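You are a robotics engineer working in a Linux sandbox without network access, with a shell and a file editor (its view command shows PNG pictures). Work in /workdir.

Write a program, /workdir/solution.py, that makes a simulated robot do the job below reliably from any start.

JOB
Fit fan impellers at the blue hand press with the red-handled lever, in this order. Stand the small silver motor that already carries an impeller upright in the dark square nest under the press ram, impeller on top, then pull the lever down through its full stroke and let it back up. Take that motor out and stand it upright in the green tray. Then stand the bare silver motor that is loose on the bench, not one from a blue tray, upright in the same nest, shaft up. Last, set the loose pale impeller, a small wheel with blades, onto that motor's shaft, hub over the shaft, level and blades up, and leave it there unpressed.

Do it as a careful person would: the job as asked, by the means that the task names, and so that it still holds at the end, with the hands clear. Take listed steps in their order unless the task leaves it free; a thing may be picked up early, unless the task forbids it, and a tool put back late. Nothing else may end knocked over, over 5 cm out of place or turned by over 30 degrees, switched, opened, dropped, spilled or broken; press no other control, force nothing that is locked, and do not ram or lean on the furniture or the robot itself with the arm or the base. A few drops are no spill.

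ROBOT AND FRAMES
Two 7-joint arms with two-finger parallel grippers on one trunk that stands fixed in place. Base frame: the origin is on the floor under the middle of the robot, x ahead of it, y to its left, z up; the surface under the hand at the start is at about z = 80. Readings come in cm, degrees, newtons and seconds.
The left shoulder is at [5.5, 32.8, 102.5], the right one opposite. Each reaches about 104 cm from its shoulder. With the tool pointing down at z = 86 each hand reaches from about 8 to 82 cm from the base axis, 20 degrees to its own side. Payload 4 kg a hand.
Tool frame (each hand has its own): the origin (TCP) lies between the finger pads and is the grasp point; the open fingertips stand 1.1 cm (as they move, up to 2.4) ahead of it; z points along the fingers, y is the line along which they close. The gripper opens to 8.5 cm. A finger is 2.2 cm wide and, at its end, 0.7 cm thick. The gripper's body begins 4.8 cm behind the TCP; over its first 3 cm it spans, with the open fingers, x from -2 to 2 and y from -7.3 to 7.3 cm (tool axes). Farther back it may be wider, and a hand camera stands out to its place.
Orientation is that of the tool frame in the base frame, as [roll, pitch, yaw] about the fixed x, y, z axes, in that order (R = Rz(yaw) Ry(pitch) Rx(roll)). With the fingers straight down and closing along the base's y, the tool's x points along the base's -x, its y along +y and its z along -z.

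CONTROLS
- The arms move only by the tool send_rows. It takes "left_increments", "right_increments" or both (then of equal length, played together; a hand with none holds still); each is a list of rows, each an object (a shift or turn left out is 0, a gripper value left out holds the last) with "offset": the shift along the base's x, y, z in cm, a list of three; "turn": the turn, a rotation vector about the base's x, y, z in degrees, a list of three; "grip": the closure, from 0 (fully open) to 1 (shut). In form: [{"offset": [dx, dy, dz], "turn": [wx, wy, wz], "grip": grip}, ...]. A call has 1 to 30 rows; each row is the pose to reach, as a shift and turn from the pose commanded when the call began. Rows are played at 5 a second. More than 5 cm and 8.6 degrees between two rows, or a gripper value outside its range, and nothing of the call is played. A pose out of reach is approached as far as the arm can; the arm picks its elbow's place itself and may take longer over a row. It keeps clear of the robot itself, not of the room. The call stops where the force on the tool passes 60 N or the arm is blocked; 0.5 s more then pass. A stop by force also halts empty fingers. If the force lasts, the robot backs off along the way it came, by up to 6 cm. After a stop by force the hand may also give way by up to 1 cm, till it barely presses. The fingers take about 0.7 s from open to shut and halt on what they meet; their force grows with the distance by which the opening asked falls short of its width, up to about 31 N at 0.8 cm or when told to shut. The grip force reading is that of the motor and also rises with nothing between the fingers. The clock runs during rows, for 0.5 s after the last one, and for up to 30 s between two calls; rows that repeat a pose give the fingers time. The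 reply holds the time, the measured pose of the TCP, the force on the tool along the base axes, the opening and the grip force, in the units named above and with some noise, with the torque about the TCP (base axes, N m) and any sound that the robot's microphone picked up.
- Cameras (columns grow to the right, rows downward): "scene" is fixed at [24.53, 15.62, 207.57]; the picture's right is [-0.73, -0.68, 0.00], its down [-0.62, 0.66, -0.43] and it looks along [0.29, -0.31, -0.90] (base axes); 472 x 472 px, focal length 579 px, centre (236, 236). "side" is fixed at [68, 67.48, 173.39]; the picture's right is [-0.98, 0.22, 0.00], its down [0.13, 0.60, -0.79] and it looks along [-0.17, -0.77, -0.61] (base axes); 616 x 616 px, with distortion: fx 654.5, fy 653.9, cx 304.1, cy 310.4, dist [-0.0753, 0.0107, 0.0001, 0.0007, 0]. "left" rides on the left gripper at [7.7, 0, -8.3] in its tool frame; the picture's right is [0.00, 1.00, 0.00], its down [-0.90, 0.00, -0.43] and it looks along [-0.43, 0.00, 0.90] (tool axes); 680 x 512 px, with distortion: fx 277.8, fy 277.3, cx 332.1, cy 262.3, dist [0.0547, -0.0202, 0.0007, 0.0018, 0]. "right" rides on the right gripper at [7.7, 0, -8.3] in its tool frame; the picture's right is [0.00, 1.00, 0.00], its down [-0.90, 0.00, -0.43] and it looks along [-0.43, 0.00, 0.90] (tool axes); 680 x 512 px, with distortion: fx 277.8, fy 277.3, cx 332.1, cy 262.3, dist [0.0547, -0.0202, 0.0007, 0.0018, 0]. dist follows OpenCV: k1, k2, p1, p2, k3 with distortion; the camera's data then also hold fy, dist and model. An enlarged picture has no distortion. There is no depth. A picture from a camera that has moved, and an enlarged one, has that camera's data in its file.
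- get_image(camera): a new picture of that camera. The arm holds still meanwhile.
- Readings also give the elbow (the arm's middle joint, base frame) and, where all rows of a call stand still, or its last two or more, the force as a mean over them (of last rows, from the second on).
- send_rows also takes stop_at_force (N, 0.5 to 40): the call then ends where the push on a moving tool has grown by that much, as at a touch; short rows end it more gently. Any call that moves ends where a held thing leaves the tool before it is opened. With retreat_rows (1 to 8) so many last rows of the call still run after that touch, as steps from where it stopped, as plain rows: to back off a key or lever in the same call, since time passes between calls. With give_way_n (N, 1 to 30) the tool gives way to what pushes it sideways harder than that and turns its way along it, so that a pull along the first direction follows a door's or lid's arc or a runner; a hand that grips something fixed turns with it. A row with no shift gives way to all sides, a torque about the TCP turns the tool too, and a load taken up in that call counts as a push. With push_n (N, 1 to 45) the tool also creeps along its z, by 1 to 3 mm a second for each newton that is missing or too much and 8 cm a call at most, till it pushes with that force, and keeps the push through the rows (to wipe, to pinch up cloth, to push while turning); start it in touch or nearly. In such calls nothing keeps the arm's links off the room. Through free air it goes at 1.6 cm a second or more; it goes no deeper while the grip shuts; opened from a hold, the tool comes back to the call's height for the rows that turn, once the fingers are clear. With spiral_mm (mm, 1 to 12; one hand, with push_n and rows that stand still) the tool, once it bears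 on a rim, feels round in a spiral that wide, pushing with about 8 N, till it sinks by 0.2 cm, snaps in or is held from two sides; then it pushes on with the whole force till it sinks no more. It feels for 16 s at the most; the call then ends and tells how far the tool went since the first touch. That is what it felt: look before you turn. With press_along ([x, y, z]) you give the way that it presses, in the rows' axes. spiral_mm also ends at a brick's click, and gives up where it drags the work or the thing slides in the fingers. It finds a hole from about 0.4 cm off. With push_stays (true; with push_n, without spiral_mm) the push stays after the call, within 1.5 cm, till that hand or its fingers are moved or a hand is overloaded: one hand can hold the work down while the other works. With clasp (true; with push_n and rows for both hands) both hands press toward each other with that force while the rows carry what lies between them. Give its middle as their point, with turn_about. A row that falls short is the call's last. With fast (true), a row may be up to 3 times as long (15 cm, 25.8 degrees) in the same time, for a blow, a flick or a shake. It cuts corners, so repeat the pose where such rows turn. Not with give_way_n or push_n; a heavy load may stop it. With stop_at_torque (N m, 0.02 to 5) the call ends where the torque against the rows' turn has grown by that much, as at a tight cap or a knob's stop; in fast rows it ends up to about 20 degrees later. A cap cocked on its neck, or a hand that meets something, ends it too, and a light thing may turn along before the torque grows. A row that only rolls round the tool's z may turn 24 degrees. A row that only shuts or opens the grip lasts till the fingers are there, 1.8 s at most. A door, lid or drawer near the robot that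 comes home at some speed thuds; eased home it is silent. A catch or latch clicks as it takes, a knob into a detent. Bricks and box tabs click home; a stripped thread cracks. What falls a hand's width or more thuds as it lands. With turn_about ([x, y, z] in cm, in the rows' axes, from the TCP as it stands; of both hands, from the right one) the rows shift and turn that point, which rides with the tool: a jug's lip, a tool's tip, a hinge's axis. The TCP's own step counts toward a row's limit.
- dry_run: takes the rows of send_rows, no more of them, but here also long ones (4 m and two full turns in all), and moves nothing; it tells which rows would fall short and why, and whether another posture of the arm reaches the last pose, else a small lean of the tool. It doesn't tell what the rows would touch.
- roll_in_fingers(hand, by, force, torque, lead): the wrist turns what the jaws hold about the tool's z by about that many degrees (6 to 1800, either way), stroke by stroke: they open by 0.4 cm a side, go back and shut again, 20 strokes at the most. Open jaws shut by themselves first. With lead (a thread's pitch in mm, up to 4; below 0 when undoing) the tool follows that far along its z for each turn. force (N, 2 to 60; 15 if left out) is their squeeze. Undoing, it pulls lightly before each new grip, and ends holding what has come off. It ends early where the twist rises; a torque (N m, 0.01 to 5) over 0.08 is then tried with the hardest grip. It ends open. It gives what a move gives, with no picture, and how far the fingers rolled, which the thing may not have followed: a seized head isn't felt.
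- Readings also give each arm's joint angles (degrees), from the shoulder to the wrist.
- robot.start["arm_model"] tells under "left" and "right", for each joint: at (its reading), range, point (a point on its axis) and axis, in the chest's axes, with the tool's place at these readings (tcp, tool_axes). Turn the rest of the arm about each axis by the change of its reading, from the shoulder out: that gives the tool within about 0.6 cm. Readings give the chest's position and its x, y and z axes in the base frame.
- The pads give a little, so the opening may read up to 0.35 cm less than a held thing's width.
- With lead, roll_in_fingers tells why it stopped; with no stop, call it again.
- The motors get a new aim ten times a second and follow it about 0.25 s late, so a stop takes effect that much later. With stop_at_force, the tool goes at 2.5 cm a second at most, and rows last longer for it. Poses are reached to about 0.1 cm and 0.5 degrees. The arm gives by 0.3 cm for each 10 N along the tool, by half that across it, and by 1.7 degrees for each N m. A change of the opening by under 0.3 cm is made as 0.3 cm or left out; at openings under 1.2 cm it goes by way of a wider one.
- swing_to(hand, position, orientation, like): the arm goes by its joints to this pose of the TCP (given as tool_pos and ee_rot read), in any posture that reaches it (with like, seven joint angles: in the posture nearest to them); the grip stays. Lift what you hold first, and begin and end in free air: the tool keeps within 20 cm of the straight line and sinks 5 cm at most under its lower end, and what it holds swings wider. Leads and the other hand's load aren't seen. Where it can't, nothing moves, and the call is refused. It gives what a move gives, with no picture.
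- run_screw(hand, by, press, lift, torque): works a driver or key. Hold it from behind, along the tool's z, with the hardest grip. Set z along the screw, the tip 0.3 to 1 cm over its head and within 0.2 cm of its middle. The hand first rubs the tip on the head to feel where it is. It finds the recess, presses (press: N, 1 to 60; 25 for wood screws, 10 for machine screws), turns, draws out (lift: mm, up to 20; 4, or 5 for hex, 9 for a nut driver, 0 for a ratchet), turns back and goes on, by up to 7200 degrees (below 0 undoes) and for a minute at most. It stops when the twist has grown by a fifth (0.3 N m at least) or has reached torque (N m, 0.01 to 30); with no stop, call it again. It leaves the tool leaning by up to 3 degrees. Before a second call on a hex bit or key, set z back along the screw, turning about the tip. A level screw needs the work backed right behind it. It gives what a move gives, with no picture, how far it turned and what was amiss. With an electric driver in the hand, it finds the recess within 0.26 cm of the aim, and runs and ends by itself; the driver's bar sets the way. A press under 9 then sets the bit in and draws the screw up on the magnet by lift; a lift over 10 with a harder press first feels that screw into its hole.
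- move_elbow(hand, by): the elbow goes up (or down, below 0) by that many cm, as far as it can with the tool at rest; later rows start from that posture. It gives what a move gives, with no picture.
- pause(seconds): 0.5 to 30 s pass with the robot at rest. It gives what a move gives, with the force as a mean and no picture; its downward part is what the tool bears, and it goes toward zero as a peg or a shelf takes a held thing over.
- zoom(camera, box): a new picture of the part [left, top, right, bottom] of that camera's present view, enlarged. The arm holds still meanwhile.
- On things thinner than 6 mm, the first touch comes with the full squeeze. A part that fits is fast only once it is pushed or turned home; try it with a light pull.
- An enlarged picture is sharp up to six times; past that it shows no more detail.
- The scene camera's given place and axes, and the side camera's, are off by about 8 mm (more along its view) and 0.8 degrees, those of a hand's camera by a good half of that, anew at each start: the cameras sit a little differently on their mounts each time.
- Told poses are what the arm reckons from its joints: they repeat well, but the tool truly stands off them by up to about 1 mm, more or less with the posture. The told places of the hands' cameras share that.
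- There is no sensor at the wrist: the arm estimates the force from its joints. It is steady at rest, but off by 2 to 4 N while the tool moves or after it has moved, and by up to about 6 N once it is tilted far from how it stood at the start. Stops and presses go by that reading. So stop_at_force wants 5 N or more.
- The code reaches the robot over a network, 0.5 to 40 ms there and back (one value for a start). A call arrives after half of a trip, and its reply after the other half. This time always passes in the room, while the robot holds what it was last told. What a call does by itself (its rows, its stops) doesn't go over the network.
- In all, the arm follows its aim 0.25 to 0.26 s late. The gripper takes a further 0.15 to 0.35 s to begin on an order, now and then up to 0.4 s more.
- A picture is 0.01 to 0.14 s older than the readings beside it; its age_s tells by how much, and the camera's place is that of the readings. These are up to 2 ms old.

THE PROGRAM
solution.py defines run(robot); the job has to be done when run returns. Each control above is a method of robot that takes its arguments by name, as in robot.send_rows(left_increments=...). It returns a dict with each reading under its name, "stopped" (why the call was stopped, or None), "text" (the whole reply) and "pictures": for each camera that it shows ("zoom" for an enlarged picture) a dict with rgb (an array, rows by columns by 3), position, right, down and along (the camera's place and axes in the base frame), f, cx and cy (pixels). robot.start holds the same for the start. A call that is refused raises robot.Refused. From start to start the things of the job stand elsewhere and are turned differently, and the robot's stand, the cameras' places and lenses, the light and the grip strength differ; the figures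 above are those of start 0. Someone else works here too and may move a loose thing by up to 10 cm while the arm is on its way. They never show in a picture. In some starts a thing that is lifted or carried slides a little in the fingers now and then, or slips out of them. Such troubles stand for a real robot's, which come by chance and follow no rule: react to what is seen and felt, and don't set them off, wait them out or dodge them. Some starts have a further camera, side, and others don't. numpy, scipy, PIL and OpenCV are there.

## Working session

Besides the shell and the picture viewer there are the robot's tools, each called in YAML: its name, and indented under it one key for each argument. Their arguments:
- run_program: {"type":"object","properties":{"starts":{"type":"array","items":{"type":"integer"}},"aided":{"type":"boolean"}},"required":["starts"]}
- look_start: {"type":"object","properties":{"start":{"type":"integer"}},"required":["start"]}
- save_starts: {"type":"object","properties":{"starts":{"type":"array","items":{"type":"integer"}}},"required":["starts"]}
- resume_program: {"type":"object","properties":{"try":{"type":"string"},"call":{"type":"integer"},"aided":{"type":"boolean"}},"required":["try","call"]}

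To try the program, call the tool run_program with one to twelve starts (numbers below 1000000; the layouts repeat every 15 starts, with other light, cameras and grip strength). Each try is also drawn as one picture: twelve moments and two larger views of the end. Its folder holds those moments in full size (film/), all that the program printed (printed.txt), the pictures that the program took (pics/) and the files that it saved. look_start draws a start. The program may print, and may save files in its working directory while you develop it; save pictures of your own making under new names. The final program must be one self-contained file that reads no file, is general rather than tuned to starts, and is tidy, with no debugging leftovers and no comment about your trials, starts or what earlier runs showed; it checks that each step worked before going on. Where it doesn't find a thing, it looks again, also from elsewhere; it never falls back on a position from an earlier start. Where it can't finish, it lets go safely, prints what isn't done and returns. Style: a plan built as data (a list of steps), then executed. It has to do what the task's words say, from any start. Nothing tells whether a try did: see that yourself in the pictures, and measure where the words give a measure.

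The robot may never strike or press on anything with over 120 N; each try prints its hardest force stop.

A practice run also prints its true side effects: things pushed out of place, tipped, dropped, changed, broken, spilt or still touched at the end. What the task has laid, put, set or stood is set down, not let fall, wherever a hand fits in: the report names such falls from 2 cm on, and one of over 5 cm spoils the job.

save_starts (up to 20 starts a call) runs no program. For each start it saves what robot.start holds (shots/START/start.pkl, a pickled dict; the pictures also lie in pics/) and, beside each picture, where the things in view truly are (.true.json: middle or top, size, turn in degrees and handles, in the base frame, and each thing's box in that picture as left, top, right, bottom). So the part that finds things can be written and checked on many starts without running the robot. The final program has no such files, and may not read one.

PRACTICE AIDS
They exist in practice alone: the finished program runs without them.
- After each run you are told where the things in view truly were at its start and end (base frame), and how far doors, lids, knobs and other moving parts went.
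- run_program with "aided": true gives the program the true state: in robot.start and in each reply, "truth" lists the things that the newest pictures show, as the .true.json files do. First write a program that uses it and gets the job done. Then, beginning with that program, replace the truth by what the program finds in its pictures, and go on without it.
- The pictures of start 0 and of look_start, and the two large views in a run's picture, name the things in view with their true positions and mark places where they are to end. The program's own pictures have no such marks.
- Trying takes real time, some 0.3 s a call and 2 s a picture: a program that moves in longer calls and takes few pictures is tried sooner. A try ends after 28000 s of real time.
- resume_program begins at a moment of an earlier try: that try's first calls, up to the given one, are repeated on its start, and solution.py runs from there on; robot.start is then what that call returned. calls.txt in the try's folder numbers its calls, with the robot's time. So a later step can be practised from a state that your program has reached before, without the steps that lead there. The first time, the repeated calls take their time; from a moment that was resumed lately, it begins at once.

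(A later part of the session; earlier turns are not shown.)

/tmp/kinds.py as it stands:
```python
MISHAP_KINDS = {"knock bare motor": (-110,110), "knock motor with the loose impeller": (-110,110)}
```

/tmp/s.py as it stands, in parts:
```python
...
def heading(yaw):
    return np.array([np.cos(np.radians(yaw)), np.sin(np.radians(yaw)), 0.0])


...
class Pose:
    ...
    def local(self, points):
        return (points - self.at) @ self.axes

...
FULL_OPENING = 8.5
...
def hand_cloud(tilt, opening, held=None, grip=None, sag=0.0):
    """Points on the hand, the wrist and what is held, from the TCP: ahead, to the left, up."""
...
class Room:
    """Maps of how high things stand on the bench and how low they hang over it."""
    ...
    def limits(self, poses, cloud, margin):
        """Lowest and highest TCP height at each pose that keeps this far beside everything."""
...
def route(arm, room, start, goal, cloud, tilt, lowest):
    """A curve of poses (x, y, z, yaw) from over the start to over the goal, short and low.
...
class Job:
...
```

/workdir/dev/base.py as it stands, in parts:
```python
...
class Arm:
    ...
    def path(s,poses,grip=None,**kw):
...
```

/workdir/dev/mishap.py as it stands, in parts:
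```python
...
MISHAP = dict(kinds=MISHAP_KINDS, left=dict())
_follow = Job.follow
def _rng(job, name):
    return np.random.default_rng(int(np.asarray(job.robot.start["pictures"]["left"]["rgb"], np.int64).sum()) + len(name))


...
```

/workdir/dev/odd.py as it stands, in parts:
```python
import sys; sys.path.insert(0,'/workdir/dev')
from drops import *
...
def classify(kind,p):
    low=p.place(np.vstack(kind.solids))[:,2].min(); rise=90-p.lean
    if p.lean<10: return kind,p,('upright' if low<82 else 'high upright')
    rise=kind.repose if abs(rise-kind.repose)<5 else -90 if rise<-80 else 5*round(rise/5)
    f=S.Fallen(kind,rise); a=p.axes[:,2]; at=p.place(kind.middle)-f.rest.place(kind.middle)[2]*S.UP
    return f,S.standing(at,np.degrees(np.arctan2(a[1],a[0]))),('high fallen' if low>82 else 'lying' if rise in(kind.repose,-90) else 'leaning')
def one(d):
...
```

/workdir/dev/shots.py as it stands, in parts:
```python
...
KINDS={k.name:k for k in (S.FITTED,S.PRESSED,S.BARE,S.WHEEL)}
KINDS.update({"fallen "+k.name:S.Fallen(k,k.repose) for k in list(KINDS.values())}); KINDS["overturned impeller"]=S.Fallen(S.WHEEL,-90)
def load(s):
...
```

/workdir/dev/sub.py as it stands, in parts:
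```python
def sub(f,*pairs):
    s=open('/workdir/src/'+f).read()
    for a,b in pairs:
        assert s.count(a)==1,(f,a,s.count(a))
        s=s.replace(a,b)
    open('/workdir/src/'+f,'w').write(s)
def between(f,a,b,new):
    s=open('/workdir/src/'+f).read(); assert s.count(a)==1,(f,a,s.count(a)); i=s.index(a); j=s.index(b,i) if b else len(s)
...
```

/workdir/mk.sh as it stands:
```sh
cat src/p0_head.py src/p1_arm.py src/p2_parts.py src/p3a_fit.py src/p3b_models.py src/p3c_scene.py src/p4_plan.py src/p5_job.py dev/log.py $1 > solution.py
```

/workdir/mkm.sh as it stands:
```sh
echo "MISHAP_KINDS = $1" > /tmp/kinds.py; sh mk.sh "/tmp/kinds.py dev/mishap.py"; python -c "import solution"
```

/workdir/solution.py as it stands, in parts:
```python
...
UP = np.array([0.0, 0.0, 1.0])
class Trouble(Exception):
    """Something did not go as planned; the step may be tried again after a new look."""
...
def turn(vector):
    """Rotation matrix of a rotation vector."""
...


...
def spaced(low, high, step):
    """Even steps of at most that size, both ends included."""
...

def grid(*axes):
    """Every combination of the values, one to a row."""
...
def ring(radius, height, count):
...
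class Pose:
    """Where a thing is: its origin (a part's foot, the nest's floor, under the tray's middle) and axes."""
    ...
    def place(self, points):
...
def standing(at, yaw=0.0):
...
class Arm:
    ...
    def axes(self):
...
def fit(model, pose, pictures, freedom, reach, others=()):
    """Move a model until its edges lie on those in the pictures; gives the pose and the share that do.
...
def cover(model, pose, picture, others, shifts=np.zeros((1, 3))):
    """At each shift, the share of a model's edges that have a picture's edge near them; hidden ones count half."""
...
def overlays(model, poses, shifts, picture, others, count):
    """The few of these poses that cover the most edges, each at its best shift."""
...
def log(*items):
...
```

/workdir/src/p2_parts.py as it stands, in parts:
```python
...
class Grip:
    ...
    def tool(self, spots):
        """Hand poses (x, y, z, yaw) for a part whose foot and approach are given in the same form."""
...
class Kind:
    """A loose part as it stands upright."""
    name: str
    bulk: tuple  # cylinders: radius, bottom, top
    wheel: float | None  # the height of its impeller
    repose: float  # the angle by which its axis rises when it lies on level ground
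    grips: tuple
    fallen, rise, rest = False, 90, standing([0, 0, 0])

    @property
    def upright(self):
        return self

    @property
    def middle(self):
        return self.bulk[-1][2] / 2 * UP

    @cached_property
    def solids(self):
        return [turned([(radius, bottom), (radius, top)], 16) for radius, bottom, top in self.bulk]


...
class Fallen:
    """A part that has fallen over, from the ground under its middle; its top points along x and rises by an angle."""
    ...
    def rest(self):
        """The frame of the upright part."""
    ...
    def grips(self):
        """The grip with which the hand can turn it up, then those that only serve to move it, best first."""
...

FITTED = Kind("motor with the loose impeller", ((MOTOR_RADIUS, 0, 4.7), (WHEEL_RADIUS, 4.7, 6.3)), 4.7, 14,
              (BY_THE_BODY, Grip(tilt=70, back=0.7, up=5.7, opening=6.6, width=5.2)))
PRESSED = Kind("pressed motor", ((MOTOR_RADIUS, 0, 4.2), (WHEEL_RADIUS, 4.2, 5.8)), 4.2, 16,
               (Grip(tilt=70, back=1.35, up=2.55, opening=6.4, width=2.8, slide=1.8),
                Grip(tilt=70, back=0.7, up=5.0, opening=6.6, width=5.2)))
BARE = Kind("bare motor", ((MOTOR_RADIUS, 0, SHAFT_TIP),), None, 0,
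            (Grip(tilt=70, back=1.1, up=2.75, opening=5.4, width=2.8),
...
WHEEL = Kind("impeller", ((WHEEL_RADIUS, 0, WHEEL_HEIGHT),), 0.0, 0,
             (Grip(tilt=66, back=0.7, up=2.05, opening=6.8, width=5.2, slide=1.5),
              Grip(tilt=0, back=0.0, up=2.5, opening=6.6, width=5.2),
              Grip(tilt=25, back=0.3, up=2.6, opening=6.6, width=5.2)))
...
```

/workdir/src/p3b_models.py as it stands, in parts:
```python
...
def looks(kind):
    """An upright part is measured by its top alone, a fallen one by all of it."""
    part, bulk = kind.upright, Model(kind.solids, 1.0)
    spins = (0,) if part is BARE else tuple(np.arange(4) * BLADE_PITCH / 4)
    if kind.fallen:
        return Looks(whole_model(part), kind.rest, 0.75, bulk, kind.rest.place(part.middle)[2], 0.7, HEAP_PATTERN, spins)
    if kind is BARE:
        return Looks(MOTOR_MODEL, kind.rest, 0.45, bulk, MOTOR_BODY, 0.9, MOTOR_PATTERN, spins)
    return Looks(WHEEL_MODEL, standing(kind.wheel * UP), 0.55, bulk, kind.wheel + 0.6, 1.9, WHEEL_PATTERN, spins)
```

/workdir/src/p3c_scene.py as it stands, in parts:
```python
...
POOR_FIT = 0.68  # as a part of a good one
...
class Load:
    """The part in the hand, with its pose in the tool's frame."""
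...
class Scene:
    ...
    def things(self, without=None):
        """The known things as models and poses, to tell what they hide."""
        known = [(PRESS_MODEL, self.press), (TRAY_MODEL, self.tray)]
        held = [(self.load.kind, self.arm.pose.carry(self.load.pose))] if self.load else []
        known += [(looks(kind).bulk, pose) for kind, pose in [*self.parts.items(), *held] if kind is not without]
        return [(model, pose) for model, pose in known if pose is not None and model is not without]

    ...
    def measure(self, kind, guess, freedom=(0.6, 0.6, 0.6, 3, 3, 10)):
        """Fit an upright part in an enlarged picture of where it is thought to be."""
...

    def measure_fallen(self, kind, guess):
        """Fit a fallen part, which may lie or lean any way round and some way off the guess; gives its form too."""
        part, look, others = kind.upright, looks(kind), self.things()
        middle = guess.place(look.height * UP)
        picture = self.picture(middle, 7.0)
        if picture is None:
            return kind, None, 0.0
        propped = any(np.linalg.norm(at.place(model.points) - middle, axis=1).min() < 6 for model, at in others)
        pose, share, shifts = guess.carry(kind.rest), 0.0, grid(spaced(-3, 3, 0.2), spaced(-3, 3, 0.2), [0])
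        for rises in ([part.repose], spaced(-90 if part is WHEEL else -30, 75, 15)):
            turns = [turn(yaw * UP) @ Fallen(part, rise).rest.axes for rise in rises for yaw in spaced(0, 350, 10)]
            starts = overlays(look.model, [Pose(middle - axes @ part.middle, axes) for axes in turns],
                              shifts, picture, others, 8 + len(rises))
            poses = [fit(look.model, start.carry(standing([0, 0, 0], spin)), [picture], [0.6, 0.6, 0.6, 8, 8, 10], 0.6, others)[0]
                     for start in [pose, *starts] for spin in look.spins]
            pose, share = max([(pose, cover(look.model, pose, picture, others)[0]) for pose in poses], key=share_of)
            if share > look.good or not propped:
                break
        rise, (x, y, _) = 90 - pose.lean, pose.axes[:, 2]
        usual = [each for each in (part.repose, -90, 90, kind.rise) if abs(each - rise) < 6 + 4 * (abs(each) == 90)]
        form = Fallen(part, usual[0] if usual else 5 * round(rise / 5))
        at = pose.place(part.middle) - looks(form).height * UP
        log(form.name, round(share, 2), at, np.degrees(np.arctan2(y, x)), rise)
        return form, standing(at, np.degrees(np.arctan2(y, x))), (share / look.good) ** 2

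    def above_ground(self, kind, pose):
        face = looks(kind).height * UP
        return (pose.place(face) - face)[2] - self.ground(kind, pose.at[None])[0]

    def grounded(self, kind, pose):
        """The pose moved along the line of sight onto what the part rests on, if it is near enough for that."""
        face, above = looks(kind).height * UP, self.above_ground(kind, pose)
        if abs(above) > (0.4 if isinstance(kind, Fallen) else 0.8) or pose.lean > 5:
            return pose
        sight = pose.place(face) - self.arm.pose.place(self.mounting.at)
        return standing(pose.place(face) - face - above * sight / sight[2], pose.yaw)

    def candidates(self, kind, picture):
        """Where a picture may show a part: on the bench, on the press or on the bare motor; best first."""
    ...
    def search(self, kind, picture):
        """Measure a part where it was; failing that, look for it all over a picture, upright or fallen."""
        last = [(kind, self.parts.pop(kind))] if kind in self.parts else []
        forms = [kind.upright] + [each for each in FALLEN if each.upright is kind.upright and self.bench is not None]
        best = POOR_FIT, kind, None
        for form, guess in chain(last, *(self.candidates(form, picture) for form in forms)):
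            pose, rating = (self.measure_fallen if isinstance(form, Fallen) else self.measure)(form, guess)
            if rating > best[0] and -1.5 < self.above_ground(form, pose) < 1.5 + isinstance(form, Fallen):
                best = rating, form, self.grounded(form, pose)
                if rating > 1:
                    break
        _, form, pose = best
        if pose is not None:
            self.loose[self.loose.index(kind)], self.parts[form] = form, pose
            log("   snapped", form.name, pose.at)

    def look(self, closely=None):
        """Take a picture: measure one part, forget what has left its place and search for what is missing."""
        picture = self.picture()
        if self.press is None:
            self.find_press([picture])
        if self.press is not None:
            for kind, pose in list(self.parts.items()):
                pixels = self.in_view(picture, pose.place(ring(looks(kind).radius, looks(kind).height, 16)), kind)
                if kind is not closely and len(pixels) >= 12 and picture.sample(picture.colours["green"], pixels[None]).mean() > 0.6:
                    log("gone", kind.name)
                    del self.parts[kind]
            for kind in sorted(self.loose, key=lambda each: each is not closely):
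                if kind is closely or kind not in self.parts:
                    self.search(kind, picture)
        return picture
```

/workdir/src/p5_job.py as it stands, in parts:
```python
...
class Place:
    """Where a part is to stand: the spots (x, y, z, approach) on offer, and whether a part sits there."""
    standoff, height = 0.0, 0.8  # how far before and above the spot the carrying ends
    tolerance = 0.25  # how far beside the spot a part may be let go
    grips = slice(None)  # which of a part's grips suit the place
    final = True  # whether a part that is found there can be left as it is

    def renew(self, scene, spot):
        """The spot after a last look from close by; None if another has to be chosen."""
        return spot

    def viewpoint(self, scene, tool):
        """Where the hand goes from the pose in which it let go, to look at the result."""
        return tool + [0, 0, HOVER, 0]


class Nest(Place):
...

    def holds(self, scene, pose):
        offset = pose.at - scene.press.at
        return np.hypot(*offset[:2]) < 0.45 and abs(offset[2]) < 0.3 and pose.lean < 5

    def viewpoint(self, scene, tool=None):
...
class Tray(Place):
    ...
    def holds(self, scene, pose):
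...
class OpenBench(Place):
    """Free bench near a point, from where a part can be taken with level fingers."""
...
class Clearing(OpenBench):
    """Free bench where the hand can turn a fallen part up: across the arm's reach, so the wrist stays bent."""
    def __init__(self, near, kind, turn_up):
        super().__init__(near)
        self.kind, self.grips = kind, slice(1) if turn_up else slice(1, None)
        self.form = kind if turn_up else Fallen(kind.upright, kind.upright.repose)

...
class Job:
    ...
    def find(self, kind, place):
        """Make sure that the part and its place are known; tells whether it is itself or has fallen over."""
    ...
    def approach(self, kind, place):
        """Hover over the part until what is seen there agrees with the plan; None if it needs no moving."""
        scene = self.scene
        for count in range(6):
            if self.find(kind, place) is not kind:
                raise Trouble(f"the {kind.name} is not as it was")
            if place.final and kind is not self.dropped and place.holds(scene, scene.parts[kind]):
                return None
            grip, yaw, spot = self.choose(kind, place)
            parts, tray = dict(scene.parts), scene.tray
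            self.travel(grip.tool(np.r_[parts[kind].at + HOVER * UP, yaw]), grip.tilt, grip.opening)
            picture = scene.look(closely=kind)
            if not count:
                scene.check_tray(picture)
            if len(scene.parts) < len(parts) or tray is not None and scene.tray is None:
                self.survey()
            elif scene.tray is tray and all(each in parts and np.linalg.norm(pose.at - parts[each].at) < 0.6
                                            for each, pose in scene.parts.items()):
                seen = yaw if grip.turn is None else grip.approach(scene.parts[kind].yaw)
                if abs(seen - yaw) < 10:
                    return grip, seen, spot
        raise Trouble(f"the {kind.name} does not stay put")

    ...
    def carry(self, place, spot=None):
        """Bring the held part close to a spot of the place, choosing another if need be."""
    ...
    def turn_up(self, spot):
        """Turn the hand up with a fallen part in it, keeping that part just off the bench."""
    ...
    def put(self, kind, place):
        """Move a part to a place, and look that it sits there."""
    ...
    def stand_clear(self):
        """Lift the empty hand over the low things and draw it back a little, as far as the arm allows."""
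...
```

View /workdir/v/t.png

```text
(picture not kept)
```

```bash
cd /workdir && cat > /tmp/e5.py <<'EOF'
import sys; sys.path.insert(0,'/workdir/dev')
from sub import *
sub('p2_parts.py',
 ('repose: float  # the angle by which its axis rises when it lies on level ground','repose: tuple  # the angles by which its axis can rise when it has fallen over on level ground'),
 ('4.7, 14,','4.7, (14,),'),('4.2, 16,','4.2, (16,),'),('None, 0,','None, (0,),'),('0.0, 0,','0.0, (0, -90),'))
sub('p3b_models.py',('kind.rest, 0.75, bulk','kind.rest, 0.84, bulk'))
between('p3c_scene.py','    def measure_fallen(self','    def above_ground','''    def fit_fallen(self, kind, middle, rises, picture):
        """The best pose of a part that lies about there, any way round, with its axis at one of these rises."""
        part, look, others = kind.upright, looks(kind), self.things()
        turns = [turn(yaw * UP) @ Fallen(part, rise).rest.axes for rise in rises for yaw in spaced(0, 350, 10)]
        starts = overlays(look.model, [Pose(middle - axes @ part.middle, axes) for axes in turns],
                          grid(spaced(-3, 3, 0.2), spaced(-3, 3, 0.2), [0]), picture, others, 8 + len(rises))
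        poses = [fit(look.model, start.carry(standing([0, 0, 0], spin)), [picture], [0.6, 0.6, 0.6, 8, 8, 10], 0.6, others)[0]
                 for start in starts for spin in look.spins]
        return max([(pose, cover(look.model, pose, picture, others)[0]) for pose in poses], key=share_of)

    def measure_fallen(self, kind, guess):
        """The form, pose and rating of a fallen part; next to another thing, it may lean at any angle."""
        part, look = kind.upright, looks(kind)
        middle = guess.place(look.height * UP)
        picture = self.picture(middle, 7.0)
        if picture is None:
            return kind, None, 0.0
        propped = any(np.linalg.norm(pose.place(model.points) - middle, axis=1).min() < 6 for model, pose in self.things())
        pose, share = self.fit_fallen(kind, middle, [kind.rise], picture)
        if propped and share < look.good:
            rises = spaced(-90 if part is WHEEL else -30, 75, 15)
            pose, share = max((pose, share), self.fit_fallen(kind, middle, rises, picture), key=share_of)
        rise, (x, y, _) = 90 - pose.lean, pose.axes[:, 2]
        log("fallen", part.name, round(share, 2), pose.place(part.middle), np.degrees(np.arctan2(y, x)), rise)
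        if rise > 80:
            return part, pose, (share / look.good) ** 2
        usual = [each for each in (*part.repose, kind.rise) if abs(each - rise) < (6 if propped else 10)]
        form = Fallen(part, usual[0] if usual else round(rise))
        pose = standing(pose.place(part.middle) - looks(form).height * UP, np.degrees(np.arctan2(y, x)))
        return form, pose, (share / look.good) ** 2 if usual or propped else 0.0

''')
sub('p3c_scene.py',
 ('0.4 if isinstance(kind, Fallen) else 0.8','0.4 if kind.fallen else 0.8'),
 ('*held] if kind is not without]','*held] if kind != without]'),
 ('if kind is not closely and len','if kind != closely and len'),
 ('key=lambda each: each is not closely','key=lambda each: each != closely'),
 ('if kind is closely or kind not in','if kind == closely or kind not in'),
 ('''    def grounded(self''','''    def plausible(self, kind, pose):
        """Whether a part can rest at that height; a fallen one may lie across an edge."""
        above = self.above_ground(kind, pose)
        return pose.at[2] > self.level - 1.5 and above < 4 if kind.fallen else abs(above) < 1.5

    def grounded(self'''))
between('p3c_scene.py','        forms = [kind.upright] +','                best = rating','''        forms = [kind.upright] + [Fallen(kind.upright, rise) for rise in kind.upright.repose if self.bench is not None]
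        best = POOR_FIT, kind, None
        for form, guess in chain(last, *(self.candidates(form, picture) for form in forms)):
            form, pose, rating = self.measure_fallen(form, guess) if form.fallen else (form, *self.measure(form, guess))
            if rating > best[0] and self.plausible(form, pose):
''')
sub('p5_job.py',
 ('Fallen(kind.upright, kind.upright.repose)','Fallen(kind.upright, kind.upright.repose[0])'),
 ('''    def holds(self, scene, pose):
        return pose.lean < 5

''',''),
 ('final = True  # whether a part that is found there can be left as it is','final = True  # whether a part is to stay there'),
 ('''; None if it needs no moving."""''','''; None if the plan is void."""'),
 ('''            if self.find(kind, place) is not kind:
                raise Trouble(f"the {kind.name} is not as it was")
            if place.final and kind is not self.dropped and place.holds(scene, scene.parts[kind]):
                return None
''','''            if self.find(kind, place) != kind or place.final and self.sits(kind, place):
                return None
'''),
 ('''    def approach(self, kind, place):''','''    def sits(self, kind, place):
        """Whether the part was last seen in its place, and did not just drop there."""
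        return kind in self.scene.parts and kind is not self.dropped and place.holds(self.scene, self.scene.parts[kind])

    def approach(self, kind, place):'''),
 ('if self.scene.load.grip.blind or isinstance(kind, Fallen):','if self.scene.load.grip.blind or kind.fallen:'),
 ('low = 0.5 + kind.bulk[0][0] * np.sin(np.radians(held.lean))','low = 2.0 if kind.fallen else 0.5 + kind.bulk[0][0] * np.sin(np.radians(held.lean))'),
 ('''        kind, held = self.scene.load.kind, self.scene.load.pose.carry(self.scene.load.kind.rest)
        points = held.place(np.vstack([ring(radius, z, 16) for radius, *heights in kind.upright.bulk for z in heights]))
        grip, start, waypoints = kind.raised_grip, self.arm.position, []
''','''        kind, (raised, grip) = self.scene.load.kind, self.scene.load.kind.raised
        points, start, waypoints = self.scene.load.pose.place(np.vstack(kind.solids)), self.arm.position, []
'''),
 ('Load(kind.raised, grip,','Load(raised, grip,'),
 ('''        if isinstance(kind, Fallen) and grip is kind.grips[0]:
            self.turn_up(spot)
            kind, grip = kind.raised, kind.raised_grip
''','''        if kind.fallen and grip is kind.grips[0]:
            self.turn_up(spot)
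            kind, grip = kind.raised
'''),
 ('if kind not in self.scene.parts or not place.holds(self.scene, self.scene.parts[kind]):','if place.final and not self.sits(kind, place):'),
 ('self.dropped = self.scene.load.kind\n','self.dropped = self.scene.load.kind.upright\n'),
 ('''            self.stand_clear()
            self.scene.look()
''','''            self.stand_clear()
            self.scene.parts = {kind: pose for kind, pose in self.scene.parts.items() if not kind.fallen}
            self.scene.look()
'''))
between('p5_job.py','        while True:\n            form = self.find','    # The lever','''        for _ in range(8):
            form = self.find(kind, place)
            if self.sits(kind, place):
                return
            near = self.scene.parts[form].at
            try:
                self.put(form, Clearing(near, form, turn_up=True) if form.fallen else place)
            except NoWay:
                self.put(form, Clearing(near, form, turn_up=False) if form.fallen else OpenBench(near))
        raise Trouble(f"the {kind.name} does not come to stand")

''')
EOF
python /tmp/e5.py && sed -i 's/S.Fallen(k,k.repose)/S.Fallen(k,k.repose[0])/' dev/shots.py && sed -i 's/rise=kind.repose if abs(rise-kind.repose)<5/rise=kind.repose[0] if abs(rise-kind.repose[0])<5/; s/rise in(kind.repose,-90)/rise in kind.repose/' dev/odd.py && sh mk.sh && python -m pyflakes solution.py; python -c "import solution"; grep -n "is kind\|is not kind\|is without\|is not without\|isinstance" src/*.py; sed -n '/^class OpenBench/,/^# ----/p' src/p5_job.py
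```

```text
src/p3c_scene.py:72:        known += [(looks(kind).bulk, pose) for kind, pose in [*self.parts.items(), *held] if kind is not without]
src/p3c_scene.py:73:        return [(model, pose) for model, pose in known if pose is not None and model is not without]
src/p3c_scene.py:144:        return next(each for each in self.loose if each.upright is kind.upright)
src/p3c_scene.py:210:        if abs(above) > (0.4 if isinstance(kind, Fallen) else 0.8) or pose.lean > 5:
src/p3c_scene.py:232:        forms = [kind.upright] + [each for each in FALLEN if each.upright is kind.upright and self.bench is not None]
src/p3c_scene.py:235:            pose, rating = (self.measure_fallen if isinstance(form, Fallen) else self.measure)(form, guess)
src/p3c_scene.py:236:            if rating > best[0] and -1.5 < self.above_ground(form, pose) < 1.5 + isinstance(form, Fallen):
src/p5_job.py:245:            return "green tray" if isinstance(place, Tray) and self.scene.tray is None else None
src/p5_job.py:300:            if self.find(kind, place) is not kind:
src/p5_job.py:343:        if self.scene.load.grip.blind or isinstance(kind, Fallen):
src/p5_job.py:424:        if isinstance(kind, Fallen) and grip is kind.grips[0]:
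src/p5_job.py:436:        if isinstance(place, Tray):
src/p5_job.py:445:            goal = place if form is kind else Clearing(self.scene.parts[form].at, form, turn_up=True)
src/p5_job.py:450:                self.put(form, OpenBench(near) if form is kind else Clearing(near, form, turn_up=False))
src/p5_job.py:452:            if form is kind:
class OpenBench(Place):
    """Free bench near a point, from where a part can be taken with level fingers."""
    final = False

    def __init__(self, near):
        self.near = near

    def feet(self, scene, span):
        feet = grid(*(self.near[:2, None] + spaced(-span, span, 3)), [scene.level])
        inland = ndimage.distance_transform_edt(scene.bench) * CELL
        feet = feet[np.array([inland[cell_of(foot)] > 6 for foot in feet]) & (scene.ground(BARE, feet) == scene.level)]
        around = np.vstack([ring(radius, 0, 24) for radius in (2, 4, 6)])
        return feet[Room(scene).limits(np.column_stack([feet, np.zeros(len(feet))]), around, 1.0)[0] < scene.level]

    def spots(self, scene):
        return np.vstack([np.empty((0, 4))] + [grid(*foot[:, None], spaced(-180, 120, 20)) for foot in self.feet(scene, 21)])

    def holds(self, scene, pose):
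        return pose.lean < 5


class Clearing(OpenBench):
    """Free bench where the hand can turn a fallen part up: across the arm's reach, so the wrist stays bent."""

    def __init__(self, near, kind, turn_up):
        super().__init__(near)
        self.kind, self.grips = kind, slice(1) if turn_up else slice(1, None)
        self.form = kind if turn_up else Fallen(kind.upright, kind.upright.repose)

    def spots(self, scene):
        feet, room = self.feet(scene, 60), Room(scene, without=self.kind)
        first, last = self.form.grips[0], self.form.raised[1]
        outward = np.degrees(np.arctan2(*(feet - scene.arm.shoulder).T[1::-1]))
        spots = np.vstack([np.column_stack([feet, outward + side]) for side in (-95, -75, -55, 55, 75, 95)])
        for tilt in spaced(first.tilt, last.tilt, 15):
            spots = spots[scene.arm.slack(spots[:, :3] + 5 * UP, spots[:, 3], tilt) > 3]
        for grip in (first, last):
            spots = spots[room.clearance(grip.tool(spots), hand_cloud(grip.tilt, grip.opening), HOVER) >= 1]
        return spots


# ---------------------------------------------------------------------------------------- the job  File "/tmp/e5.py", line 112
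    ''')
    ^
SyntaxError: unterminated triple-quoted string literal (detected at line 112)
```

```bash
cd /workdir && grep -n "None if the plan" /tmp/e5.py; python - <<'EOF'
s=open('/tmp/e5.py').read().split('\n')
i=[n for n,l in enumerate(s) if 'None if the plan' in l][0]
s[i]=" ('None if it needs no moving','None if the plan is void'),"
open('/tmp/e5.py','w').write('\n'.join(s))
EOF
python /tmp/e5.py && sed -i 's/S.Fallen(k,k.repose)/S.Fallen(k,k.repose[0])/' dev/shots.py && sed -i 's/rise=kind.repose if abs(rise-kind.repose)<5/rise=kind.repose[0] if abs(rise-kind.repose[0])<5/; s/rise in(kind.repose,-90)/rise in kind.repose/' dev/odd.py && sh mk.sh && python -c "import solution" && echo built; grep -n "is kind\|is not kind\|is without\|is not without\|isinstance" src/*.py
```

```text
64: ('''; None if it needs no moving."""''','''; None if the plan is void."""'),
built
src/p3c_scene.py:73:        return [(model, pose) for model, pose in known if pose is not None and model is not without]
src/p3c_scene.py:144:        return next(each for each in self.loose if each.upright is kind.upright)
src/p5_job.py:242:            return "green tray" if isinstance(place, Tray) and self.scene.tray is None else None
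src/p5_job.py:422:        if kind.fallen and grip is kind.grips[0]:
src/p5_job.py:434:        if isinstance(place, Tray):
```

```bash
cd /workdir && cat >> dev/mishap.py <<'EOF'
_carry = Job.carry


def _carry_and_spill(self, place, spot=None):
    """Open the fingers, moving forward, over a chosen patch of the press."""
    kind, grip = self.scene.load.kind, self.scene.load.grip
    name = "edge " + kind.name
    if name not in MISHAP["kinds"] or not MISHAP["left"].get(name, 1) or not place.final:
        return _carry(self, place, spot)
    MISHAP["left"][name] = 0
    rng, room, press = _rng(self, name), Room(self.scene), self.scene.press
    cloud = np.vstack([hand_cloud(grip.tilt, grip.width, kind, grip), hand_cloud(grip.tilt, grip.opening)])
    for _ in range(20):
        x0, x1, y0, y1, speed = MISHAP["kinds"][name]
        yaw = press.yaw + rng.uniform(-25, 15)
        end = grip.tool(np.r_[press.place([rng.uniform(x0, x1), rng.uniform(y0, y1), 0]), yaw])
        poses = end - np.outer(np.arange(6, -1, -1) * speed, np.r_[heading(yaw), 0])
        low, high = room.limits(poses, cloud, 0.6)
        poses[:, 2] = max(low.max() + 1.2, self.scene.level + grip.up + 2.5)
        if poses[0, 2] > high.min() - 1:
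            continue
        path = route(self.arm, room, self.here, poses[0], cloud, grip.tilt, self.scene.level + grip.up + 2.5)
        if path is not None:
            _follow(self, np.vstack([self.here, path]), (grip.tilt, grip.tilt), 1.8)
            rows = [{"offset": (pose[:3] - poses[0, :3]).tolist()} for pose in poses[1:]]
            rows[2]["grip"] = 1 - grip.opening / FULL_OPENING
            self.arm.reply = self.robot.send_rows(left_increments=rows)
            log("MISHAP", name, press.local(end[:3] + grip.back * heading(yaw)))
            raise Trouble("practice mishap")
    return _carry(self, place, spot)


Job.carry = _carry_and_spill
EOF
sh mkm.sh '{"edge motor with the loose impeller": (-8.6,-6.5,-6,6,1.5), "edge impeller": (-7.5,-5,-6,6,0.8)}' && echo ok
```

```text
ok
```

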